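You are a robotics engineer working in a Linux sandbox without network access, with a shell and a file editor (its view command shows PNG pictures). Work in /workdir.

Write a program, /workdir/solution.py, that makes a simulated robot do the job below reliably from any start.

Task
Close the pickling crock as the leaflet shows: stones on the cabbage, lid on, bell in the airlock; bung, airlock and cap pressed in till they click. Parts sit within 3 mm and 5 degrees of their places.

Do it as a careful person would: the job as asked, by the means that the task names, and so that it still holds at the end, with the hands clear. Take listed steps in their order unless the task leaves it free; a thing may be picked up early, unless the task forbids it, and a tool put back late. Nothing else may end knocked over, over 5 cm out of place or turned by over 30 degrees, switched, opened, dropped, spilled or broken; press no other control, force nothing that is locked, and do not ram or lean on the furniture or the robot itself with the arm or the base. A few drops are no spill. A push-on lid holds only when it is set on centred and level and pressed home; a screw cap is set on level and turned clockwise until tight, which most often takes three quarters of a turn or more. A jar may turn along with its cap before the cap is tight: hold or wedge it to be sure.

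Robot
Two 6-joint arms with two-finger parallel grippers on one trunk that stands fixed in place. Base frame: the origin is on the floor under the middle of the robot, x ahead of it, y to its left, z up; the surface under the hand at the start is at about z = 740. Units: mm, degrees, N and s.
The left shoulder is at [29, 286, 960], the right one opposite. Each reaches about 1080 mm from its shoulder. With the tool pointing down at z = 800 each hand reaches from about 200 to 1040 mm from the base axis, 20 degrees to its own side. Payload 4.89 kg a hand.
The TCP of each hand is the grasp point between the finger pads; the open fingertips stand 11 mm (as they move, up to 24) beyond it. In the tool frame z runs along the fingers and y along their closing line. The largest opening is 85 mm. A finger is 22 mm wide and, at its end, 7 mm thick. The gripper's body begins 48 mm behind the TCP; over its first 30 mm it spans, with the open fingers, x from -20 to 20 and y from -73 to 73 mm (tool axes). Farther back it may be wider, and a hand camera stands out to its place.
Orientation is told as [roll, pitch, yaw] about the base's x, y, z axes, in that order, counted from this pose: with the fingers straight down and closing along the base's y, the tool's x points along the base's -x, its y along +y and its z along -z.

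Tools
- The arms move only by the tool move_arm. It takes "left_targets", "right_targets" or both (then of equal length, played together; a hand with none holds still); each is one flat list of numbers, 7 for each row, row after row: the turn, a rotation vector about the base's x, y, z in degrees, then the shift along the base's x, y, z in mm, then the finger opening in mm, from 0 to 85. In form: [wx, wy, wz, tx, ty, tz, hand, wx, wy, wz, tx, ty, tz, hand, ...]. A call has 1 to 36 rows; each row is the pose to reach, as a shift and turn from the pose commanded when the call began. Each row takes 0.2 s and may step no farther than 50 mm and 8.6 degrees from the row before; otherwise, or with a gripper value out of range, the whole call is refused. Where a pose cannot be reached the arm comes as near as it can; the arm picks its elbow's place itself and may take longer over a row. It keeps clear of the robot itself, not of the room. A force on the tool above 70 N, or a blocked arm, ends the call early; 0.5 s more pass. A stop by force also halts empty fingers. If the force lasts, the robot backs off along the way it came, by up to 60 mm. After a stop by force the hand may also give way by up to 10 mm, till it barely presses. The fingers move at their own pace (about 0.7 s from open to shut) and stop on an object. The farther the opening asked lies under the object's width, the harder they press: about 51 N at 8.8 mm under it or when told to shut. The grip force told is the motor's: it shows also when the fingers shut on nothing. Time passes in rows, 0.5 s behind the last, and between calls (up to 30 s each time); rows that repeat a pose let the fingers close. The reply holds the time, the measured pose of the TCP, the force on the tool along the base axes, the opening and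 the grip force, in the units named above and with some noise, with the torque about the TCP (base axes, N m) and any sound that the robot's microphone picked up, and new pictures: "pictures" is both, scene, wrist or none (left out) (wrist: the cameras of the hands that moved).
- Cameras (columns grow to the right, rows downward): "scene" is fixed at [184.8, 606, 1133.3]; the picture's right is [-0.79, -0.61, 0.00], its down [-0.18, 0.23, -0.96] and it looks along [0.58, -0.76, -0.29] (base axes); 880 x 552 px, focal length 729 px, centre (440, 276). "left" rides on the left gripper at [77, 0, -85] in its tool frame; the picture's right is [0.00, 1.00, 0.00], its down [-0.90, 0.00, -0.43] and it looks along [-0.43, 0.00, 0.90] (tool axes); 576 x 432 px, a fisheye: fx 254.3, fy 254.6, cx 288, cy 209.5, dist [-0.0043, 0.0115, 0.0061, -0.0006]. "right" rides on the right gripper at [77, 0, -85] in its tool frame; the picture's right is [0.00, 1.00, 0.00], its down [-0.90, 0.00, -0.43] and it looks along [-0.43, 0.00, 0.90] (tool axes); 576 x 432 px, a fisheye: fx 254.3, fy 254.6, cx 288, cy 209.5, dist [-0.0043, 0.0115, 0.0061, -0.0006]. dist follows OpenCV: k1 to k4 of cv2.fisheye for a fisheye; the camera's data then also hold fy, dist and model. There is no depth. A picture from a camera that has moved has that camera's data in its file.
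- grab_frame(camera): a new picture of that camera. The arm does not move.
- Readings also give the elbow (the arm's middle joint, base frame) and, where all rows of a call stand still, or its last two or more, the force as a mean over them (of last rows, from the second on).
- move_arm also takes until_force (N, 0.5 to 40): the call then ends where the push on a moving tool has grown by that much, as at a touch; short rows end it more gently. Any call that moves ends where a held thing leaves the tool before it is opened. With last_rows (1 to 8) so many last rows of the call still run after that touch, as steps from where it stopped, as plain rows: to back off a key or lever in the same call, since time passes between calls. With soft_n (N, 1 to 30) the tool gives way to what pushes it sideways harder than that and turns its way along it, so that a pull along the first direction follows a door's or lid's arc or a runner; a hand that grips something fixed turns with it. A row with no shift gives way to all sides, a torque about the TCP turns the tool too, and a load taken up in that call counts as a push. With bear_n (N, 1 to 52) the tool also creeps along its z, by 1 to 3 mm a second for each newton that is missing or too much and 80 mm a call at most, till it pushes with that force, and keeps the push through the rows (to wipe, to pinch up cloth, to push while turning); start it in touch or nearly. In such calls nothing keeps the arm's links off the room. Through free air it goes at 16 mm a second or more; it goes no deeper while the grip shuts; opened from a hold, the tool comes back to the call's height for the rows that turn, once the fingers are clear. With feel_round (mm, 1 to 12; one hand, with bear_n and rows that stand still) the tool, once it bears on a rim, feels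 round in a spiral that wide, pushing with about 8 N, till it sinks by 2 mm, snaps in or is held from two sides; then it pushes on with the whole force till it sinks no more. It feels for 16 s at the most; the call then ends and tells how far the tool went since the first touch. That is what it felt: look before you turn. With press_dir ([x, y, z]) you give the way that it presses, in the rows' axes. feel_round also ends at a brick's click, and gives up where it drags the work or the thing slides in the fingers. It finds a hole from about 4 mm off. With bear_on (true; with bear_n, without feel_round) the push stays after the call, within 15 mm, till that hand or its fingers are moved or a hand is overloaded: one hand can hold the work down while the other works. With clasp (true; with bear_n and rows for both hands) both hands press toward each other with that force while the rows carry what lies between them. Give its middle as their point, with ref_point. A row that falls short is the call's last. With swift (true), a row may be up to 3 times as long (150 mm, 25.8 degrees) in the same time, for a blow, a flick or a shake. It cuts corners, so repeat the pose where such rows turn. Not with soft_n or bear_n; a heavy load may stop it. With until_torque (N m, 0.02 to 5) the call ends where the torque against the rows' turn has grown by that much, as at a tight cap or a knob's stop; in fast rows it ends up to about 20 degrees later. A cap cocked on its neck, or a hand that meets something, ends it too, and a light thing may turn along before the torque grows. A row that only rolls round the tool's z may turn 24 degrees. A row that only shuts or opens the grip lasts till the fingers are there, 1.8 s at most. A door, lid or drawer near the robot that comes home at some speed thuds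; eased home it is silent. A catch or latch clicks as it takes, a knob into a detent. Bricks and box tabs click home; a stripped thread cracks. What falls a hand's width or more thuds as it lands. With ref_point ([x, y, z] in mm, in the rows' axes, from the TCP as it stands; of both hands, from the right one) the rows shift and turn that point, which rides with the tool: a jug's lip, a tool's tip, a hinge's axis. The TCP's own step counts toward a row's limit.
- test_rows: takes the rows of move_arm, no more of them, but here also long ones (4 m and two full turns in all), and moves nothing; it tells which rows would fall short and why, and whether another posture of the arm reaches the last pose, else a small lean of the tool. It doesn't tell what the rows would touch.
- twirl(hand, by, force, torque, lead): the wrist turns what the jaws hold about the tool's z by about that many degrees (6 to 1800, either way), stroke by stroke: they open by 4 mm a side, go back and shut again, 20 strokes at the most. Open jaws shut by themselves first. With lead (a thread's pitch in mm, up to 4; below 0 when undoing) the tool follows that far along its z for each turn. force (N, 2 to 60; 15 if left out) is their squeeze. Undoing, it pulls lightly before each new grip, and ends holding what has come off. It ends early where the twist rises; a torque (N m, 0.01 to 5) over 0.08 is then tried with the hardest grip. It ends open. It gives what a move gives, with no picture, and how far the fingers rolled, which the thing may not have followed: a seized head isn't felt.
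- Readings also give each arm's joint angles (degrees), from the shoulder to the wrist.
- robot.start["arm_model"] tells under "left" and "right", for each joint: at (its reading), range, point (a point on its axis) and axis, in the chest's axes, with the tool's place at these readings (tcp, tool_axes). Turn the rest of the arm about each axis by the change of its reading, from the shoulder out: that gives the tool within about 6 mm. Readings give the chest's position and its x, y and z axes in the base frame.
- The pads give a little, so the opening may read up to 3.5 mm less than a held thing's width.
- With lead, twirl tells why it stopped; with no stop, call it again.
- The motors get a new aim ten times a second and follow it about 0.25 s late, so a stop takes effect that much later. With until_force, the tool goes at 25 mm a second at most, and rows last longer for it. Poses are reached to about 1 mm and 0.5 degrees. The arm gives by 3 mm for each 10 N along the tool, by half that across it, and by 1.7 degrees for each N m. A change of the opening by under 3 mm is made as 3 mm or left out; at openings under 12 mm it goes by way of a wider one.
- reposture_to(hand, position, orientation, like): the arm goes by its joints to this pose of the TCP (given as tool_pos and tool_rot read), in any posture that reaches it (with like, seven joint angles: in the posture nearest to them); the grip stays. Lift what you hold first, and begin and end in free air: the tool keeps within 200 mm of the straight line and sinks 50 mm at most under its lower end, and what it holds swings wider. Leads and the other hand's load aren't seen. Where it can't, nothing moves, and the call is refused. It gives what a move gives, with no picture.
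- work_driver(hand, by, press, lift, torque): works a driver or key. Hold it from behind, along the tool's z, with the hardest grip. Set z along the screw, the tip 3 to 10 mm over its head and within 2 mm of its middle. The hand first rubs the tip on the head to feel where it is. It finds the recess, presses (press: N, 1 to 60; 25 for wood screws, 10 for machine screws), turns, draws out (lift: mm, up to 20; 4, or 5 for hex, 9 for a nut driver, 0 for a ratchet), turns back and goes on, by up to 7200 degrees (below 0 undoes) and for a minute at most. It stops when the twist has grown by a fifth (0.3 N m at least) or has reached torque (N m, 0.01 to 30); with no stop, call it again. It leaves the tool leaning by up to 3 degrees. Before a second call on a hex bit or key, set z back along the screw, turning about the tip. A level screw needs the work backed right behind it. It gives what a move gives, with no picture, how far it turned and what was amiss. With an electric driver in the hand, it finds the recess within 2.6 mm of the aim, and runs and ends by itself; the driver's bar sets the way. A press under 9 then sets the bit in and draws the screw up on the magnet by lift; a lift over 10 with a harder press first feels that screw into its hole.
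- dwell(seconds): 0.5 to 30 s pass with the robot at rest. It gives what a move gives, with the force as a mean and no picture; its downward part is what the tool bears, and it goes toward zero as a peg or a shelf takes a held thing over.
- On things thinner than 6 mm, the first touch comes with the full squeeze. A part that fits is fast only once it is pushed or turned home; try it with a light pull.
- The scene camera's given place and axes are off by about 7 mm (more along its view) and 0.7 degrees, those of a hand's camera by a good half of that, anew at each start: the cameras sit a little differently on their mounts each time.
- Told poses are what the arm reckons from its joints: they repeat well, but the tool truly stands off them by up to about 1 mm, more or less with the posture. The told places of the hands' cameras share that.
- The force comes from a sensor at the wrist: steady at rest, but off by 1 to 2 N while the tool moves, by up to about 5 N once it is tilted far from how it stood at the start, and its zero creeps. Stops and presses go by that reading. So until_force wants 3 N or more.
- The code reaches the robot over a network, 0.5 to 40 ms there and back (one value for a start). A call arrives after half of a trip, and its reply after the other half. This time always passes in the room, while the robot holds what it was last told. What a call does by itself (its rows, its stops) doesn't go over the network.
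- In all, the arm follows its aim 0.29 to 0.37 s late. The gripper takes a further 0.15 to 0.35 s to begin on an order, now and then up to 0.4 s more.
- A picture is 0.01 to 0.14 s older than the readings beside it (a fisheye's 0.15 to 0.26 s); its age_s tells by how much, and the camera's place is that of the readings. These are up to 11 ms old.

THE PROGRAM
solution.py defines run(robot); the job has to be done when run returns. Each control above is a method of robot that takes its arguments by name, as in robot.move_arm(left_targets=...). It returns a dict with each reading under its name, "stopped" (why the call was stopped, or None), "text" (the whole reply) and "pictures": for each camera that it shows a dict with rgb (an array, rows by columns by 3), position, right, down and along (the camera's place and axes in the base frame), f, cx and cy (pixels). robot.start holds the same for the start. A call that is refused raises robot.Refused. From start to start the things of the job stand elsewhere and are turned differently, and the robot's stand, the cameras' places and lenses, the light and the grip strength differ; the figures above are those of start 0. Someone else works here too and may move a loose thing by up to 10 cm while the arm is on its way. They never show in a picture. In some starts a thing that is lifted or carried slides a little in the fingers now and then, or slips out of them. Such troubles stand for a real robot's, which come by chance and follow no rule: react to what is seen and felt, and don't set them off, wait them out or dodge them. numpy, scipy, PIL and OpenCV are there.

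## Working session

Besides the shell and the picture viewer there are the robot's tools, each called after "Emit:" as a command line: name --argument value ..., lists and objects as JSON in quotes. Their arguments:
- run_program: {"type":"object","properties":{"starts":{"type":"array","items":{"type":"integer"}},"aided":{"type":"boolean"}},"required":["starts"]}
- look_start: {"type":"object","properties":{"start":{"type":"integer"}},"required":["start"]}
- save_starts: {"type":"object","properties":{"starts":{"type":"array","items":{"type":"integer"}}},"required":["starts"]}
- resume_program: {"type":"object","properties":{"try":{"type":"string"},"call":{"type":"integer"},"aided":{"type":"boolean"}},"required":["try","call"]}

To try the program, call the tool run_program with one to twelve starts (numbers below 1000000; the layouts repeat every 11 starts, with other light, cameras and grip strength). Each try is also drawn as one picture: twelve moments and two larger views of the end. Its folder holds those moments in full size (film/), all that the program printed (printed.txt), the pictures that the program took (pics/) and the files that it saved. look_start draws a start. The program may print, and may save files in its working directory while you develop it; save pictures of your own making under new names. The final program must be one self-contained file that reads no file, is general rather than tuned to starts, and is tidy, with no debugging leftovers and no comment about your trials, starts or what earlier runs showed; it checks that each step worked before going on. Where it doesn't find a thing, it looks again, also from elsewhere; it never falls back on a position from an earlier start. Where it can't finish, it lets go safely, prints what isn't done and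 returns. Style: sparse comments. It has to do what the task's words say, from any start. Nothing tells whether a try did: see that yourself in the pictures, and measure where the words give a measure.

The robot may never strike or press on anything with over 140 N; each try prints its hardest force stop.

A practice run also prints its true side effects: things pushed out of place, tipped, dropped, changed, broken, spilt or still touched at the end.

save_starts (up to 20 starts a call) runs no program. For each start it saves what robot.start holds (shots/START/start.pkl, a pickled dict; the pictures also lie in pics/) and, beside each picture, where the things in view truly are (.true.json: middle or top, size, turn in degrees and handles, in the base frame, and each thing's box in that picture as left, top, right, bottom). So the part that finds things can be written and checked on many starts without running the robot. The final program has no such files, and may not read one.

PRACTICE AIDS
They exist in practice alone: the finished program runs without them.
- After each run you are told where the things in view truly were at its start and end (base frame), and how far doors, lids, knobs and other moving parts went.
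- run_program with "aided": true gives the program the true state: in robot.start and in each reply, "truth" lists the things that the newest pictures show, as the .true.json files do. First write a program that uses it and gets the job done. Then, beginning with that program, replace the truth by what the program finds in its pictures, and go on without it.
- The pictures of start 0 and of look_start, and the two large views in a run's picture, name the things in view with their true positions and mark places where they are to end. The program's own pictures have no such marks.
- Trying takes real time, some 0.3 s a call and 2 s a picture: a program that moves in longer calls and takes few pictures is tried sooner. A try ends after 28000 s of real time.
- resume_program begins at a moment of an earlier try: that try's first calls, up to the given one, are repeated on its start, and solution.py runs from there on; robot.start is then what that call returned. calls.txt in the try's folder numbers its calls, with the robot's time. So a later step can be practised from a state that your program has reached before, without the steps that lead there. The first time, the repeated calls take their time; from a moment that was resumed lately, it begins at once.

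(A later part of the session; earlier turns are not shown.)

```bash
cd /workdir && cat src/a_shapes.py src/b_vision.py
```

```text
"""Closes the pickling crock: stones, lid, bung, airlock, bell and cap, in the leaflet's order.

Things are found by colour in the hand cameras and measured by fitting their outlines to the
pictures' edges. Poses are 4x4 matrices in the base frame; units are mm, degrees and N.
"""
from dataclasses import dataclass, field
from functools import lru_cache
from itertools import product

import cv2
import numpy as np
from numpy.linalg import inv, norm
from scipy.optimize import differential_evolution
from scipy.spatial.transform import Rotation

TABLE = 740.0
SEEN = 0.45     # the agreement of edges from which a thing counts as seen
UP = np.array([0.0, 0.0, 1.0])
FINGERS_DOWN = np.diag([-1.0, 1.0, -1.0])


class Retry(Exception):
    """A step went wrong in a way that a new look and a new try can mend."""


class GiveUp(Exception):
    """The job can't be finished."""


# ---------------------------------------------------------------- geometry

def unit(v):
    return v / (norm(v, axis=-1, keepdims=True) + 1e-12)


def wrap(angle):
    return (angle + 180.0) % 360.0 - 180.0


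def heading(v):
    return np.degrees(np.arctan2(v[1], v[0]))


def frame(axes=np.eye(3), origin=(0, 0, 0)):
    pose = np.eye(4)
    pose[:3, :3], pose[:3, 3] = axes, origin
    return pose


def shift(v):
    return frame(origin=v)


def raised(pose, dz):
    return shift(dz * UP) @ pose


def turn(rotvec, about=(0, 0, 0)):
    axes = Rotation.from_rotvec(np.array(rotvec, float), degrees=True).as_matrix()
    return frame(axes, about - axes @ np.array(about, float))


def spin(angle):
    return turn([0, 0, angle])


def apply(pose, points):
    return np.asarray(points, float) @ pose[:3, :3].T + pose[:3, 3]


def turn_between(a, b):
    return Rotation.from_matrix(b[:3, :3] @ a[:3, :3].T).as_rotvec(degrees=True)


def swing(a, b):
    """The least turn, as a rotation vector, that takes direction a to direction b."""
    axis = np.cross(a, b)
    return unit(axis) * np.degrees(np.arctan2(norm(axis), a @ b))


def tool_pose(position, angles):
    return frame(Rotation.from_euler('xyz', angles, degrees=True).as_matrix() @ FINGERS_DOWN, position)


def tool_angles(pose):
    return Rotation.from_matrix(pose[:3, :3] @ FINGERS_DOWN).as_euler('xyz', degrees=True)


def aimed(point, in_tool, yaw, lean):
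    """The tool pose that has a point at given tool coordinates; lean > 0 tips the fingers ahead."""
    return tool_pose(point, [0, -lean, yaw]) @ shift(-np.array(in_tool, float))


def ring(radius, z, count=48):
    a = np.arange(count) * 2 * np.pi / count
    return np.c_[radius * np.cos(a), radius * np.sin(a), np.full(count, float(z))]


def lathe(*profile):
    return np.vstack([ring(radius, z) for radius, z in profile])


def box(xs, ys, zs):
    return np.array([[x, y, z] for x in xs for y in ys for z in zs], float)


def wedge(front, back):
    return np.array([[x, y, z] for x, top in (front, back) for y in (-210, 210) for z in (0, top)], float)


def half_disc(*profile):
    arcs = []
    for radius, cut, z in profile:
        a = np.linspace(np.arcsin(cut / radius), np.pi - np.arcsin(cut / radius), 25)
        arcs.append(np.c_[radius * np.cos(a), radius * np.sin(a), np.full(25, float(z))])
    return np.vstack(arcs)


# ---------------------------------------------------------------- colours

def redness(c):
    return 6 * (c[..., 0] - c[..., 1]) / (c.sum(-1) + 30)


def warmth(c):
    return 4 * (c[..., 0] - c[..., 2]) / (c.sum(-1) + 30)


def whiteness(c):
    return 2.5 * np.log(c.min(-1).clip(0) + 15)


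def glassiness(c):
    return np.stack([whiteness(c), -4 * redness(c)])


def stoniness(c):
    return np.stack([redness(c), -darkness(c)])


def darkness(c):
    return -2.5 * np.log(c.mean(-1).clip(0) + 15)


def shading(c):
    return 2 * np.stack([darkness(c), -darkness(c)])


def hue_chroma(c):
    total = c.sum(-1) + 30
    red, yellow = (c[..., 0] - c[..., 1]) / total, (c[..., 1] - c[..., 2]) / total
    return np.degrees(np.arctan2(yellow, red)), np.hypot(red, yellow)


def within(x, low, high, soft):
    return np.clip(np.minimum(x - low, high - x) / soft + 1, 0, 1)


# ---------------------------------------------------------------- the things

@dataclass(eq=False)
class Kind:
    """A shape of convex parts; its origin is in the middle of its foot and z is its axis."""
    name: str
    parts: list
    tint: object                # grows across the outline, from outside in
    colours: list               # ranges of hue and chroma; none for a white thing
    face: float                 # height of the face that shows most from above
    hole: tuple = None          # radius and height of its mouth, and how vague that edge is
    stripe: tuple = None        # radius, low and high edge of a dark line round it
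    plain: bool = True          # of one colour all over
    round: bool = True
    rests: tuple = (0,)         # the tilts at which it stays on a level surface, the usual one first
    pinch: tuple = (0, 0, 0)    # where the pads best hold it
    floor: float = 0            # the height on it that the fingertips stay above
    width: float = 0
    seat: float = 0             # height of its foot over the table in the closed crock
    entry: float = 0            # height of the mouth that it goes into
    play: float = 2.5           # how far from its seat it may be seen to sit
    clicks: bool = False

    def __post_init__(self):
        self.points = np.vstack(self.parts)
        self.middle = (self.points.min(0) + self.points.max(0)) / 2
        self.height = self.points[:, 2].max()
        self.radius = norm((self.points - self.middle)[:, :2], axis=1).max()


CROCK = Kind('crock', [lathe((83.1, 1), (88.1, 112.7), (86, 115))], whiteness,
             [(72, 110, 0.05, 0.3), (8, 28, 0.11, 0.26)], 114, hole=(75.9, 112.9, 1.3), plain=False)
LEAFLET = Kind('leaflet', [wedge((x, 2 * x), (x + 22, 2 * x + 44)) for x in range(0, 132, 22)], whiteness,
               [], 0, plain=False, round=False)
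HOLDER = Kind('holder', [box((-34.8, 34.8), (-34.8, 34.8), (0, 27.7))], redness,
              [(22, 40, 0.1, 0.24)], 26, hole=(5.6, 28, 0.7), round=False)
STONE = Kind('stone', [half_disc((71.8, 3.1, 0), (72.1, 2.8, 14.9), (71.1, 3.8, 16)),
                       box((-18, 18), (26, 38.5), (16, 33.5))], stoniness,
             [(6, 29, 0.09, 0.26)], 15, round=False,
             pinch=(0, 32.3, 27), floor=17, width=14, seat=68, entry=115)
HANDLE = Kind('stone', STONE.parts[1:], shading, [], 33, plain=False, round=False)
LID = Kind('lid', [lathe((87.8, 8), (88, 18)), lathe((23, 18), (23, 38)), lathe((72, 0), (74, 8))], warmth,
           [(42, 66, 0.09, 0.24)], 18, hole=(12.3, 36.4, 1),
           pinch=(0, 0, 30), floor=19, width=46, seat=107, entry=115, play=6)
BUNG = Kind('bung', [lathe((16.8, 14.3), (16.9, 24.2), (16.5, 25)), lathe((9.8, 0), (12, 14))], redness,
            [(16, 42, 0.19, 0.5)], 23, hole=(5, 23.6, 1), rests=(0, 65, 90, 180),
            pinch=(0, 0, 21), floor=14, width=34, seat=131, entry=145, clicks=True)
AIRLOCK = Kind('airlock', [lathe((18.1, 22.6), (18.1, 84.6)), lathe((3, 0), (4, 5), (4, 23))], glassiness,
               [], 70, stripe=(18, 51.1, 52.7), plain=False, rests=(90, 180),
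               pinch=(0, 0, 54), floor=32, width=36, seat=133.6, entry=156, clicks=True)
BELL = Kind('bell', [lathe((12, 0), (12.1, 48.8), (9.5, 51.9))], whiteness,
            [], 46, rests=(0, 90, 180),
            pinch=(0, 0, 46), floor=38.5, width=24, seat=160, entry=218, play=5)
BELL_TOP = Kind('bell', [lathe((12.1, 48.4), (9.5, 51.9))], whiteness, [], 52)
CAP = Kind('cap', [lathe((21, 0), (21.5, 9), (21.2, 11.4), (18, 12))], redness,
           [(-10, 10, 0.24, 0.8)], 10, rests=(0, 87, 180),
           pinch=(0, 0, 7), floor=0, width=43, seat=210, entry=218, clicks=True)


@dataclass(eq=False)
class Thing:
    kind: Kind
    pose: np.ndarray = None
    askew: bool = False         # it leans on something
    balked: list = field(default_factory=list)      # tool poses from which taking it has failed
    clicked: bool = False
    done: bool = False

    @property
    def middle(self):
        return apply(self.pose, self.kind.middle)

    @property
    def parts(self):
        return [apply(self.pose, part) for part in self.kind.parts]

    @property
    def foot(self):
        return apply(self.pose, self.kind.points)[:, 2].min()

    @property
    def top(self):
        return apply(self.pose, self.kind.points)[:, 2].max()

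    @property
    def tilt(self):
        return np.degrees(np.arccos(np.clip(self.pose[2, 2], -1, 1)))

    @property
    def rest(self):
        return min((0, *self.kind.rests), key=lambda tilt: abs(tilt - self.tilt))

    @property
    def overturned(self):
        return self.kind is STONE and self.tilt > 75


def resting(kind, tilt, place, yaw=0):
    """The pose at a tilt, from upright (0) to upside down (180), with its middle over a place."""
    pose = spin(yaw) @ turn([0, tilt, 0] if kind.round else [tilt, 0, 0]) @ shift(-kind.middle)
    return shift(place) @ raised(pose, -apply(pose, kind.points)[:, 2].min())


# ---------------------------------------------------------------- the hand

CAMERA_MOUNT = frame(np.array([[0, 1, 0], [-0.902, 0, -0.4317], [-0.4317, 0, 0.902]]).T, [77, 0, -85])
PAD_HALF = 11.0


def fingertip(opening):
    """How far the fingertips stand beyond the TCP."""
    return np.sqrt(57.5 ** 2 - (opening / 2 - 5.7) ** 2) - 33


def hand_boxes(opening):
    """Fingers, links and body as the low and high corners of boxes in the tool frame."""
    tip, half = fingertip(opening), opening / 2
    finger = [(PAD_HALF, half, half + 8, tip - 38, tip), (PAD_HALF, half, half + 15, tip - 38, tip - 17),
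              (14, half, half + 22, tip - 40, tip - 28), (18, half + 2, half + 33, tip - 58, tip - 38),
              (20, half / 2 + 5, max(half + 33, 66), -95, tip - 56)]
    boxes = [[[-x, min(s * a, s * b), back], [x, max(s * a, s * b), front]]
             for s in (1, -1) for x, a, b, back, front in finger]
    return np.array(boxes + [[[-30, -38, -140], [30, 38, -62]]])


@lru_cache(maxsize=64)
def hand_points(opening):
    """A cloud that fills the hand with its camera and its cable box."""
    extras = [[[40, -22, -125], [100, 22, -68]], [[-58, -40, -200], [45, 40, -85]]]
    clouds = []
    for low, high in list(hand_boxes(opening)) + extras:
        step = 8 if high[2] > -40 else 16
        clouds.append(box(*[np.linspace(a, b, int((b - a) / step) + 2) for a, b in zip(low, high)]))
    return np.vstack(clouds)


# ---------------------------------------------------------------- seeing

class View:
    """A picture of a hand's fisheye camera."""

    def __init__(self, arm, picture):
        self.arm, self.tool, self.opening = arm, arm.tool, arm.opening
        self.raw = cv2.GaussianBlur(np.asarray(picture['rgb'], np.float32), (0, 0), 0.7)
        self.focal = np.array([picture['f'], picture['fy']])
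        self.centre = np.array([picture['cx'], picture['cy']])
        self.dist = picture['dist']

    @property
    def pose(self):
        return self.tool @ self.arm.mount

    @property
    def eye(self):
        return self.pose[:3, 3]

    def project(self, points):
        pose, k = self.pose, self.dist
        q = (points - pose[:3, 3]) @ pose[:3, :3]
        r = np.hypot(q[..., 0], q[..., 1]) + 1e-9
        angle = np.arctan2(r, q[..., 2])
        a2 = angle * angle
        scale = angle * (1 + a2 * (k[0] + a2 * (k[1] + a2 * (k[2] + a2 * k[3])))) / r
        return q[..., :2] * scale[..., None] * self.focal + self.centre

    def colours(self, pixels, kind=None, how=cv2.INTER_LINEAR):
        """Balanced colours; a channel that is burnt out is made up as for a white thing, or for the kind's hue."""
        pixels = pixels.astype(np.float32)
        raw = cv2.remap(self.raw, pixels[..., 0], pixels[..., 1], how)
        seen = raw * self.arm.balance
        likely = np.repeat(seen.max(-1, keepdims=True), 3, -1)
        if kind and kind.colours:
            hue = np.radians(max(np.mean(kind.colours[0][:2]), 15))
            likely[..., 0] = np.maximum(likely[..., 0], seen[..., 1] + (seen[..., 1] - seen[..., 2]) / np.tan(hue))
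        return np.where(raw > 248, likely, seen)

    def sees(self, points, margin=1.5):
        """Which points lie in the picture and aren't behind the hand."""
        pixels = self.project(points)
        inside = (norm(pixels - self.centre, axis=1) < 272) & (pixels[:, 1] > 4) & (pixels[:, 1] < len(self.raw) - 5)
        eye, boxes = self.arm.mount[:3, 3], hand_boxes(self.opening)
        ray = (apply(inv(self.tool), points) - eye)[:, None] + 1e-9
        a, b = (boxes[:, 0] - margin - eye) / ray, (boxes[:, 1] + margin - eye) / ray
        enter, leave = np.minimum(a, b).max(-1), np.maximum(a, b).min(-1)
        return inside & ~((enter < leave) & (enter < 1) & (leave > 0)).any(1)


def cone(vertices, eye):
    """The outline of a convex body as seen from the eye: its corners and its sides' outward normals."""
    rays = vertices - eye
    ahead = unit(unit(rays).mean(0))
    across = unit(np.cross(ahead, [0.31, 0.93, 0.17]))
    flat = rays @ np.c_[across, np.cross(ahead, across)] / np.maximum(rays @ ahead, 1)[:, None]
    corners = vertices[cv2.convexHull((100 * flat).astype(np.float32), returnPoints=False)[:, 0]]
    normals = unit(np.cross(np.roll(corners, -1, 0) - corners, corners - eye))
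    return corners, normals * np.sign((normals * (corners - corners.mean(0))).sum())


def beyond(points, eye, normals):
    """How far points lie outside a cone of sight."""
    return ((points - eye) @ normals.T).max(1)


def trace(bodies, eye, step):
    """Points and outward normals on the outline of a group of convex bodies."""
    cones = [cone(body, eye) for body in bodies]
    points, normals = [], []
    for i, (corners, sides) in enumerate(cones):
        edges = np.roll(corners, -1, 0) - corners
        run = np.r_[0, np.cumsum(norm(np.cross(edges, unit(corners - eye)), axis=1))]
        at = np.arange(step / 2, run[-1], step)
        k = np.searchsorted(run, at) - 1
        spots = corners[k] + edges[k] * ((at - run[k]) / np.diff(run)[k])[:, None]
        keep = np.ones(len(spots), bool)
        for _, other in cones[:i] + cones[i + 1:]:
            keep &= beyond(spots, eye, other) > 0.8
        points.append(spots[keep])
        normals.append(sides[k][keep])
    return np.vstack(points), np.vstack(normals)


def outlines(thing, eye):
    """A thing's edges as seen from the eye: points, outward normals, tint and vagueness in mm."""
    kind, axis = thing.kind, thing.pose[:3, 2]
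    yield *trace(thing.parts, eye, np.clip(kind.radius / 12, 1.6, 4.5)), kind.tint, 0.5
    if kind.hole and axis @ unit(eye - apply(thing.pose, [0, 0, kind.hole[1]])) > 0.3:
        radius, z, vague = kind.hole
        yield *trace([apply(thing.pose, ring(radius, z))], eye, np.clip(radius / 5, 1.8, 7)), darkness, vague
    if kind.stripe:
        radius, low, high = kind.stripe
< truncated lines 389-414 >
...nted in tolerances, which cover a pixel and the edge's own vagueness.
    """
    pixels = view.project(points)
    slopes = np.stack([view.project(points + 0.1 * axis) - pixels for axis in np.eye(3)], -1) / 0.1
    tangent = np.einsum('nij,nj->ni', slopes, np.cross(normals, unit(points - view.eye)))
    outward = unit(tangent[:, ::-1] * [1, -1])
    outward *= np.sign(np.einsum('ni,nij,nj->n', outward, slopes, normals))[:, None]
    gradient = np.einsum('ni,nij->nj', outward, slopes)
    tolerance = np.hypot(1.1, vague * norm(gradient, axis=1))
    reach = np.ceil(reach + np.median(tolerance) - 1.3)
    steps = np.arange(-reach - 2, reach + 2.01, 0.5)
    profile = view.colours(pixels[:, None] + steps[:, None] * outward[:, None], how=cv2.INTER_CUBIC)
    change = norm(profile[:, 4:-2] - profile[:, 2:-4], axis=-1)
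    level = tint(profile).reshape(-1, *profile.shape[:2])
    strength = change * np.clip(level[..., :-6] - level[..., 6:], 0, 1).max(0)
    peak = (change[:, 1:-1] >= change[:, :-2]) & (change[:, 1:-1] >= change[:, 2:])
    strength, steps = strength[:, 1:-1] * peak, steps[4:-4]
    row, k = np.arange(len(points)), (np.sqrt(strength) * (1 - 0.6 * (steps / reach) ** 2)).argmax(1)
    a, b, c = change[row, k], change[row, k + 1], change[row, k + 2]
    offset = steps[k] + 0.25 * np.clip((a - c) / (a - 2 * b + c - 1e-6), -1, 1)
    return offset / tolerance, np.clip(strength[row, k] / 2 - 0.2, 0, 1), gradient / tolerance[:, None]


def match(view, thing, reach, blockers=()):
    """Points on the thing's visible edges, their offsets, weights and gradients."""
    found = [(np.zeros((0, 3)), np.zeros(0), np.zeros(0), np.zeros((0, 3)))]
    for points, normals, tint, vague in outlines(thing, view.eye):
        keep = in_sight(view, thing, points, blockers) if len(points) else np.zeros(0, bool)
        if keep.any():
            found.append((points[keep], *nearest_edges(view, points[keep], normals[keep], tint, vague, reach)))
    return [np.concatenate(column) for column in zip(*found)]


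def robust(offset, weight, reach):
    return weight / (1 + (offset / max(reach / 4.5, 0.55)) ** 2) ** 2


def motion_rows(points, gradient, centre, axes):
    """How the edges move with shifts along and turns (degrees) about the axes through a centre."""
    return np.c_[gradient @ axes, np.radians(np.cross(points - centre, gradient) @ axes)]


def colour_share(thing, views, blockers):
    """The share of the thing's inside that shows its colour."""
    shares = [np.zeros(0)]
    for view in views:
        rim = trace(thing.parts[:1], view.eye, thing.kind.radius / 6)[0]
        points = np.vstack([rim.mean(0) + scale * (rim - rim.mean(0)) for scale in (0.55, 0.8)])
        points = points[in_sight(view, thing, points, blockers)]
        if len(points):
            hue, chroma = hue_chroma(view.colours(view.project(points)[None], thing.kind)[0])
            low, high, faint, _ = thing.kind.colours[0] if thing.kind.colours else (0, 0, 0, 0)
            shares.append((low - 12 < hue) & (hue < high + 12) & (chroma > 0.55 * faint) if faint else chroma < 0.09)
    return np.concatenate(shares).sum() / max(sum(map(len, shares)), 1)


def agreement(thing, views, blockers=()):
    """The share of the thing's visible edges that the pictures bear out."""
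    found = [match(view, thing, 2.5, blockers) for view in views]
    good = sum((weight * (abs(offset) < 1)).sum() for _, offset, weight, _ in found)
    coloured = min(colour_share(thing, views, blockers) / 0.7, 1) if thing.kind.plain else 1
    return coloured * good / max(sum(len(offset) for _, offset, _, _ in found), 30)


def fit(thing, views, spread, reach=8.0, axes=np.eye(3), centre=None, blockers=()):
    """The thing moved onto the pictures' edges, and their agreement.

    spread tells how far it may well be off: three shifts and three turns, along and about the axes.
    """
    fitted = Thing(thing.kind, thing.pose, thing.askew)
    centre = thing.middle if centre is None else centre
    stiffness = np.diag(1 / np.maximum(spread, 1e-3) ** 2)
    total = np.zeros(6)
    for span in np.geomspace(reach, 2.5, 6).tolist() + [2.5]:
        normal, right = stiffness.copy(), -stiffness @ total
        for view in views:
            points, offset, weight, gradient = match(view, fitted, span, blockers)
            rows = motion_rows(points, gradient, centre + axes @ total[:3], axes)
            weighted = rows.T * robust(offset, weight, span) * 40 / max(len(points), 40)
            normal += weighted @ rows
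            right += weighted @ offset
        total += np.linalg.solve(normal, right)
        fitted.pose = shift(axes @ total[:3]) @ turn(axes @ total[3:], centre) @ thing.pose
    return fitted, agreement(fitted, views, blockers)


def slide(thing, views, reach, blockers=(), spread=20):
    """Fits a thing that can only move along what it rests on."""
    if thing.askew:
        return fit(thing, views, [spread, spread, 3, 3, 3, spread], reach, blockers=blockers)
    turns = not thing.kind.round or thing.rest % 180 > 0
    fitted, agree = fit(thing, views, [spread, spread, 1.5, 0, 0, spread * turns], reach, blockers=blockers)
    fitted.pose[2, 3] = thing.pose[2, 3]
    return fitted, agree


def fit_askew(thing, views, blockers):
    """The best fit of a thing that may lean on others."""
    tips = [np.zeros(3)] + [turn([0, 0, yaw])[:3, 0] * 18 for yaw in range(0, 360, 60)]
    starts = [Thing(thing.kind, turn(tip, thing.middle) @ thing.pose, askew=True) for tip in tips]
    spread = np.array([15, 15, 15, 12, 12, 15])
    rough = [fit(start, views, spread, 18, blockers=blockers)[0] for start in starts]
    best, agree = max((fit(start, views, spread, 10, blockers=blockers) for start in rough), key=lambda each: each[1])
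    if best.kind is STONE and agreement(Thing(HANDLE, best.pose), views, blockers) < 0.25:
        best.pose = best.pose @ turn([0, 180, 0], [0, 0, 8])
    return best, agree


def wrong_way_round(thing, view):
    """Whether a cup's hollow end, a bright rim round a dark inside, is not the one that its pose has it be."""
    kind, top = thing.kind, thing.pose[:3, 2] @ (view.eye - thing.middle) > 0
    rings = [apply(thing.pose, ring(kind.radius - inset, kind.height * top)) for inset in np.arange(0.8, 7, 0.5)]
    light = np.log(view.colours(view.project(np.array(rings))).max(-1) + 15)
    return top == (np.percentile(light[:5].max(0) - light[5:].min(0), 30) > 0.15)


def calibrate(arm, views, things):
    """Refines where the camera sits on the hand, along with the places of the things it saw."""
    stiffness = 1 / np.r_[[5.0] * 3, [0.7] * 3, np.tile([30.0] * 3, len(things))] ** 2
    total = np.zeros(len(stiffness))
    for reach in (18, 14, 10, 7, 5, 4, 3, 2.5, 2.5, 2.5):
        normal, right = np.diag(stiffness), -stiffness * total
        for view in views:
            for i, thing in enumerate(things):
                points, offset, weight, gradient = match(view, thing, reach)
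                if (weight * (abs(offset) < reach / 2.5)).sum() < 0.45 * len(offset) and reach < 8:
                    continue
                rows = np.zeros((len(points), len(total)))
                rows[:, :6] = -motion_rows(points, gradient, view.eye, view.pose[:3, :3])
                rows[:, 6 + 3 * i:9 + 3 * i] = motion_rows(points, gradient, thing.middle, np.eye(3))[:, [0, 1, 5]]
                weighted = rows.T * robust(offset, weight, reach)
                normal += weighted @ rows
                right += weighted @ offset
        step = np.linalg.solve(normal, right)
        total += step
        arm.mount = arm.mount @ shift(step[:3]) @ turn(step[3:6])
        for thing, (x, y, yaw) in zip(things, step[6:].reshape(-1, 3)):
            thing.pose = shift([x, y, 0]) @ turn([0, 0, yaw], thing.middle) @ thing.pose


class Plan:
    """A grid over the work area, as seen from above."""
    CELL = 2.5
    CORNER = np.array([100.0, -1000.0])
    SHAPE = (480, 800)

    @classmethod
    def cells(cls, points):
        return np.clip(np.rint((points[..., :2] - cls.CORNER) / cls.CELL).astype(int), 0, np.array(cls.SHAPE) - 1)

    @classmethod
    def points(cls, z, stride=1):
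        index = np.stack(np.meshgrid(*[np.arange(0, n, stride) for n in cls.SHAPE], indexing='ij'), -1)
        return np.dstack([cls.CORNER + (index + (stride - 1) / 2) * cls.CELL, np.full(index.shape[:2], z)])

    @classmethod
    def paint(cls, grid, points, value):
        cv2.fillConvexPoly(grid, cv2.convexHull(cls.cells(points)[:, ::-1].astype(np.int32)), float(value))

    @classmethod
    def enlarge(cls, coarse):
        return cv2.resize(coarse.astype(np.float32), cls.SHAPE[::-1], interpolation=cv2.INTER_LINEAR)

    @staticmethod
    def disc(radius):
        size = 2 * int(round(radius / Plan.CELL)) + 1
        return cv2.getStructuringElement(cv2.MORPH_ELLIPSE, (size, size))


def from_above(view, z, kind=None):
    """The picture laid on a level plane, and how well it shows each cell."""
    coarse = Plan.points(z, 4)
    pixels = Plan.enlarge(view.project(coarse))
    seen = view.sees(coarse.reshape(-1, 3), 4).reshape(coarse.shape[:2])
    distance = norm(coarse - view.eye, axis=-1)
    weight = seen * (distance < 850) * (np.clip(view.eye[2] - z, 0, None) / distance) ** 3 * (400 / distance) ** 2
    return view.colours(pixels, kind), Plan.enlarge(weight)


def table_colour(views):
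    samples = []
    for view in views:
        picture, weight = from_above(view, TABLE)
        samples.append(picture[::4, ::4][weight[::4, ::4] > 0.4 * weight.max()])
    return np.median(np.vstack(samples), 0)


def likeness(kind, picture, grey):
    """How much each cell has the kind's colour; with no kind, that of the bare table."""
    hue, chroma = hue_chroma(picture)
    if kind is LEAFLET:
        return np.clip(4 * np.log((picture.max(-1).clip(0) + 15) / (grey + 15)) - 0.6, 0, 1)
    if kind and kind.colours:
        return np.max([within(hue, a, b, 7) * within(chroma, c, d, 0.04) for a, b, c, d in kind.colours], 0)
    if kind is None:
        return within(chroma, 0, 0.045, 0.03) * within(picture.mean(-1), 40, max(225, 1.4 * grey), 25)
    light = picture.min(-1).clip(0)
    around = 2 * Plan.enlarge(cv2.medianBlur((light[2::4, 2::4] / 2).astype(np.uint8), 11))
    return np.clip(np.log((light + 15) / (around + 15)) / 0.2, 0, 1) * within(chroma, 0, 0.08, 0.04)


def evidence(kind, views, z):
    total, weights = np.zeros(Plan.SHAPE, np.float32), np.full(Plan.SHAPE, 0.003, np.float32)
    for view in views:
        picture, weight = from_above(view, z, kind)
        total += weight * likeness(kind, picture, view.arm.grey)
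        weights += weight
    return total / weights


def footprint(kind, pose):
    """Kernels that average over a thing's plan and over a band around it."""
    def plan(parts):
        grid = np.zeros((2 * size + 1, 2 * size + 1), np.uint8)
        for part in parts:
            cells = np.rint(apply(pose, part)[:, 1::-1] / Plan.CELL + size).astype(np.int32)
            cv2.fillConvexPoly(grid, cv2.convexHull(cells), 1)
        return grid

    size = int(norm(kind.points - kind.middle, axis=1).max() / Plan.CELL) + 8
    mask = plan([ring(76, 0)] if kind is CROCK else kind.parts)
    band = cv2.dilate(mask, Plan.disc(16)) - cv2.dilate(mask, Plan.disc(4))
    telling = plan([box((-30, 20), (-240, 240), [0])]) if kind is LEAFLET else 1
    return [(kernel / kernel.sum()).astype(np.float32) for kernel in (mask * telling, band * telling)]


def guesses(kind, views, tilt, level, allowed, count):
    """The resting poses whose plans best fit the colours, each with its score."""
    height = Thing(kind, resting(kind, tilt, [0, 0, 0])).middle[2] if tilt else kind.face
    colour = evidence(kind, views, TABLE + level + height)
    yaws = [0] if kind.round and tilt % 180 == 0 else range(-30, 31, 2) if kind is LEAFLET else range(0, 360, 15)
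    best, best_yaw = np.full(Plan.SHAPE, -1, np.float32), np.zeros(Plan.SHAPE)
    for yaw in yaws:
        inside, band = footprint(kind, resting(kind, tilt, [0, 0, 0], yaw))
        score = cv2.filter2D(colour, -1, inside - 0.8 * band)
        best_yaw[score > best] = yaw
        best = np.maximum(best, score)
    best *= allowed
    found = []
    while len(found) < count and best.max() > 0.2:
        i, j = np.unravel_index(best.argmax(), Plan.SHAPE)
        place = np.r_[Plan.CORNER + Plan.CELL * np.array([i, j]), TABLE + level]
        found.append((Thing(kind, resting(kind, tilt, place, best_yaw[i, j])), best[i, j]))
        cv2.circle(best, (int(j), int(i)), int(max(kind.radius, 30) / Plan.CELL), 0, -1)
    return found


def best_views(thing, views, count):
    def worth(view):
        return view.sees(apply(thing.pose, thing.kind.points)).mean() ** 3 / norm(thing.middle - view.eye)
    return sorted(views, key=worth, reverse=True)[:count]


def search(kind, views, rests, blockers):
    """Things of a kind that the pictures may show, with their agreements, the likeliest first.

    rests tells how it may rest: each a tilt, a level and the cells allowed.
    """
    found = []
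    for tilt, level, allowed in rests:
        for guess, colour in guesses(kind, views, tilt, level, allowed, 1 if level else 3):
            chosen = best_views(guess, views, 2 if all(view.arm.calibrated for view in views) else 1)
            reach = np.clip(2500 / norm(guess.middle - chosen[0].eye), 6, 16)
            for yaw in (0, 180) if tilt % 180 else (0,):
                start = Thing(kind, turn([0, 0, yaw], guess.middle) @ guess.pose)
                thing, agree = slide(start, chosen, reach, blockers)
                found.append((agree + 0.3 * colour - 0.06 * (tilt == 180), thing, agree))
    return [(thing, agree) for _, thing, agree in sorted(found, key=lambda each: -each[0])]


def by_silhouette(kind, views, place):
    """The thing, however tilted, whose silhouettes best cover its colour near a place."""
    def pose(x):
        return shift(x[:3]) @ turn([x[3], x[4], 0]) @ spin(x[5]) @ shift(-kind.middle)

    def loss(x):
        points, total = apply(pose(x), kind.parts[0][::2]), 0.0
        for view, gain in zip(views, gains):
            outline = cv2.convexHull(np.rint(view.project(points) * 16 / 3).astype(np.int32))
            total -= np.vdot(cv2.fillConvexPoly(np.zeros_like(gain), outline, 1, shift=4), gain)
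        return total + 100 * max(TABLE - points[:, 2].min(), 0)

    rows, columns = np.mgrid[:views[0].raw.shape[0]:3, :views[0].raw.shape[1]:3]
    pictures = [view.colours(np.dstack([columns, rows]), kind) for view in views]
    gains = [((2 * likeness(kind, picture, None) - 1) * (picture.max(-1) > 40)).astype(np.float32)
             for picture in pictures]
    bounds = [(place[0] - 120, place[0] + 120), (place[1] - 120, place[1] + 120), (TABLE, TABLE + 170),
              (-70, 70), (-70, 70), (-180, 180)]
    return Thing(kind, pose(differential_evolution(loss, bounds, maxiter=70, popsize=12, seed=0, polish=False).x))
```

```bash
cd /workdir && sed -n 92,125p src/b_vision.py; cat src/c_arm.py
```

```text
        radius, z, vague = kind.hole
        yield *trace([apply(thing.pose, ring(radius, z))], eye, np.clip(radius / 5, 1.8, 7)), darkness, vague
    if kind.stripe:
        radius, low, high = kind.stripe
        sides = ring(1, 0) @ thing.pose[:3, :3].T
        for z, sign in ((low, -1), (high, 1)):
            points = apply(thing.pose, ring(radius, z))
            rays = unit(eye - points)
            normals = unit(np.cross(np.cross(axis, sides), rays))
            near = (rays * sides).sum(1) > 0.3
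            yield points[near], (sign * np.sign(normals @ axis)[:, None] * normals)[near], darkness, 0.5


def in_sight(view, thing, points, blockers):
    """Which points of a thing the view shows."""
    eye, keep = view.eye, view.sees(points)
    for other in blockers:
        if other.kind is CROCK and norm((other.middle - thing.middle)[:2]) < CROCK.radius:
            mouth = cone(apply(other.pose, ring(*CROCK.hole[:2])), eye)[1]
            keep &= (points[:, 2] > other.top) | (beyond(points, eye, mouth) < -3)
        elif norm(other.middle - eye) < norm(thing.middle - eye):
            for part in other.parts:
                keep &= beyond(points, eye, cone(part, eye)[1]) > 4
    return keep


def nearest_edges(view, points, normals, tint, vague, reach):
    """For each outline point: the offset of the picture's edge, its weight, and its gradient.

    Offsets are counted in tolerances, which cover a pixel and the edge's own vagueness.
    """
    pixels = view.project(points)
    slopes = np.stack([view.project(points + 0.1 * axis) - pixels for axis in np.eye(3)], -1) / 0.1
    tangent = np.einsum('nij,nj->ni', slopes, np.cross(normals, unit(points - view.eye)))

# ---------------------------------------------------------------- moving

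class Heights:
    """How high the things stand over each cell, grown by margins."""

    def __init__(self, things):
        self.maps = {0: np.full(Plan.SHAPE, TABLE, np.float32)}
        parts = [part for thing in things if thing.kind is not CROCK for part in thing.parts]
        parts.sort(key=lambda part: part[:, 2].max())
        for crock in (thing for thing in things if thing.kind is CROCK):
            parts = crock.parts + [apply(crock.pose, ring(CROCK.hole[0], STONE.seat))] + parts
        for part in parts:
            Plan.paint(self.maps[0], part, part[:, 2].max())

    def gap(self, points, margin):
        """The least height of points over whatever stands within a margin of them."""
        if margin not in self.maps:
            self.maps[margin] = cv2.dilate(self.maps[0], Plan.disc(margin))
        i, j = Plan.cells(points).T
        return (points[:, 2] - self.maps[margin][i, j]).min()


class Arm:
    def __init__(self, robot, name, readings):
        self.robot, self.name, self.readings = robot, name, readings
        self.mount, self.calibrated = CAMERA_MOUNT, False
        self.balance, self.grey = np.ones(3, np.float32), None
        self.grip = 85.0
        self.load = self.hold = None
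        self.heard = ''
        model = readings['arm_model'][name]
        joints = np.array(model['point']) + readings['chest position']
        across, ahead = np.array(model['axis'][1]), np.array(model['axis'][5])
        self.base = joints[0]
        self.length = sum(norm(np.cross(joints[b] - joints[a], across)) for a, b in ((1, 3), (3, 4)))
        self.offset = (joints[5] - joints[0]) @ across
        self.wrist = abs((joints[6] - joints[5]) @ ahead)
        self.stem = (np.array(model['tcp']) - model['point'][5]) @ np.array(model['tool_axes'][2])
        self.side = np.sign(self.base[1])
        self.home = tool_pose([self.base[0] + 430, self.base[1] + 60 * self.side, TABLE + 320], [0, 0, 0])

    def read(self, what):
        return self.readings[f'{self.name}_{what}']

    @property
    def tool(self):
        return tool_pose(self.read('tool_pos'), self.read('tool_rot'))

    @property
    def opening(self):
        return float(self.read('opening'))

    @property
    def force(self):
        return np.array(self.read('contact_force'))

    @property
    def clicked(self):
        """Whether a part has clicked in since the hand began to lower, and not popped out again."""
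        return max(self.heard.rfind('snap'), self.heard.rfind('click')) > self.heard.rfind('pop')

    def at(self, pose, distance, angle):
        return norm((pose - self.tool)[:3, 3]) < distance and norm(turn_between(self.tool, pose)) < angle

    def bearing(self, point):
        return heading(point[:2] - self.base[:2])

    def azimuth(self, wrist):
        out = (wrist - self.base)[:2]
        return np.arctan2(out[1], out[0]) - np.arcsin(self.offset / max(norm(out), 260))

    def posture(self, pose):
        """How strained a tool pose is, and points under the wrist and forearm; None out of reach."""
        along = pose[:3, 2]
        wrist = pose[:3, 3] - self.stem * along
        if norm((wrist - self.base)[:2]) < 260:
            return None
        azimuth = self.azimuth(wrist)
        across = np.array([-np.sin(azimuth), np.cos(azimuth), 0])
        ahead = unit(np.cross(along, across))
        knuckle = wrist - self.wrist * ahead
        forearm = knuckle - self.offset * across
        slack = self.length - norm(forearm - self.base)
        roll = np.degrees(np.arctan2(-pose[:3, 1] @ ahead, -pose[:3, 0] @ ahead))
        yaw = wrap(heading(-pose[:3, 0]) - np.degrees(azimuth))
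        if not 8 < slack < 520 or abs(roll) > 165 or abs(roll - yaw) > 90 or abs(along @ across) > 0.88:
            return None
        strain = max(0, 45 - slack) / 15 + (roll / 90) ** 2 + 2 * (along @ across) ** 2
        links = np.array([wrist, knuckle, (knuckle + forearm) / 2, forearm])
        return strain, (links[:, None] + np.vstack([ring(62, -30, 10), ring(30, -62, 6)])).reshape(-1, 3)

    def in_reach(self, pose):
        """The pose, drawn toward the middle of the arm's range as far as needed."""
        inward = unit((self.base - pose[:3, 3]) * [1, 1, 0])
        if norm((self.base - pose[:3, 3])[:2]) < 550:
            inward = -inward
        for distance in range(0, 300, 8):
            if self.posture(shift(distance * inward) @ pose):
                return shift(distance * inward) @ pose
        return pose

    def body(self, pose, cloud):
        posture = self.posture(pose)
        return np.vstack([apply(pose, cloud), posture[1]]) if posture else apply(pose, cloud)

    def command(self, rows, **options):
        rows = [float(x) for row in rows for x in (*row, np.clip(self.grip, 0, 85))]
        self.readings = self.robot.move_arm(**{f'{self.name}_targets': rows}, **options)
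        self.heard += str(self.readings.get('heard') or '')
        if self.load:
            self.load.pose = self.tool @ self.hold
        return self.readings['stopped']

    def follow(self, poses, **options):
        """Moves through poses that lie a row apart, and tells why it stopped, if it did."""
        while poses:
            start, rows = self.tool, []
            for pose in poses[:34]:
                rotation = turn_between(start, pose)
                if norm(rotation) > 150:
                    break
                rows.append(np.r_[rotation, (pose - start)[:3, 3]])
            stopped = self.command(rows + rows[-1:], **options)
            aim, poses = poses[len(rows) - 1], poses[len(rows):]
            if stopped or poses and not self.at(aim, 5, 2):
                return stopped or 'fell short of its way'
        return None

    def straight(self, goal, step=20.0, **options):
        start = self.tool
        way, rotation = (goal - start)[:3, 3], turn_between(start, goal)
        count = int(max(norm(way) / step, norm(rotation) / 6)) + 1
        return self.follow([shift(way * s) @ turn(rotation * s, start[:3, 3]) @ start
                            for s in np.arange(1, count + 1) / count], **options)

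    def nudge(self, way):
        return self.command([np.r_[0, 0, 0, way]] * 3)

        self.grip = opening
        self.command([np.zeros(6)] * 3)

    def travel(self, goal, heights):
        """Goes to a pose over everything on the way; a load stays low where it can."""
        cloud = hand_points(max(self.opening, self.grip))
        if self.load:
            cloud = np.vstack([cloud, apply(self.hold, self.load.kind.points)])
        ends = []
        for pose in (self.tool, goal):
            angles, azimuth = tool_angles(pose), np.degrees(self.azimuth(apply(pose, [0, 0, -self.stem])))
            ends.append(np.r_[pose[:3, 3], angles[:2], azimuth + wrap(angles[2] - azimuth)])
        span = ends[1] - ends[0]
        count = int(max(norm(span[:2]) / 20, norm(span[3:]) / 6)) + 2
        way = np.linspace(ends[0], ends[1], count)
        clear, level = (18, 45) if self.load else (25, 75)
        for spot in way:
            for _ in range(2):
                body = self.body(tool_pose(spot[:3], spot[3:]), cloud)
                need = spot[2] + max(clear - heights.gap(body, 35), TABLE + level - body[:, 2].min())
                spot[2] = need if self.load else max(need, spot[2])
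                spot[:3] = self.in_reach(tool_pose(spot[:3], spot[3:]))[:3, 3]
        apart = abs(np.arange(count)[:, None] - np.arange(count)) * max(norm(span[:2]) / count, 5)
        way[:, 2] = (np.r_[ends[0][2], way[1:-1, 2], ends[1][2]].clip(way[:, 2]) - 1.5 * apart).max(1)
        way = np.vstack([ends[0], way, ends[1]])
        steps = np.diff(way, axis=0)
        pace = np.maximum(norm(steps[:, :3], axis=1) / (32 if self.load else 44), norm(steps[:, 3:], axis=1) / 6.5)
        run = np.r_[0, np.cumsum(pace + 1e-6)]
        speeds = np.ones(int(np.ceil(run[-1])) + 1)
        speeds[[0, -1]] = 0.5
        marks = np.cumsum(speeds) / speeds.sum() * run[-1]
        rows = np.array([np.interp(marks, run, column) for column in way.T]).T
        return self.follow([tool_pose(row[:3], row[3:]) for row in rows])

    def lower(self, depth, force, aside=(0, 0), slow=7.0):
        """Goes down till a touch, slowly over the last part; tells whether it touched."""
        fast = max(depth - slow, 0)
        marks = np.r_[np.linspace(0, fast, int(np.ceil(fast / 3.5)) + 1)[1:], np.arange(fast + 1, depth + 1, 1.0)]
        start, self.heard = self.tool, ''
        return self.follow([shift([*aside, -z]) @ start for z in marks], until_force=force)

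    def press(self, most):
        """Pushes down in steps, giving way sideways, till a click or a force; then eases off."""
        self.nudge([0, 0, 0])
        rest, start = self.force, self.tool[2, 3]
        for _ in range(15):
            stopped = self.nudge(np.r_[np.clip(0.15 * (self.force - rest)[:2], -0.6, 0.6), -3.0])
            if self.clicked or stopped or (self.force - rest)[2] > most or start - self.tool[2, 3] > 6:
                break
        for _ in range(4):
            if (self.force - rest)[2] > 3:
                self.nudge([0, 0, 0.45 * (self.force - rest)[2]])

    def look(self):
        return View(self, self.robot.grab_frame(camera=self.name)['pictures'][self.name])
```

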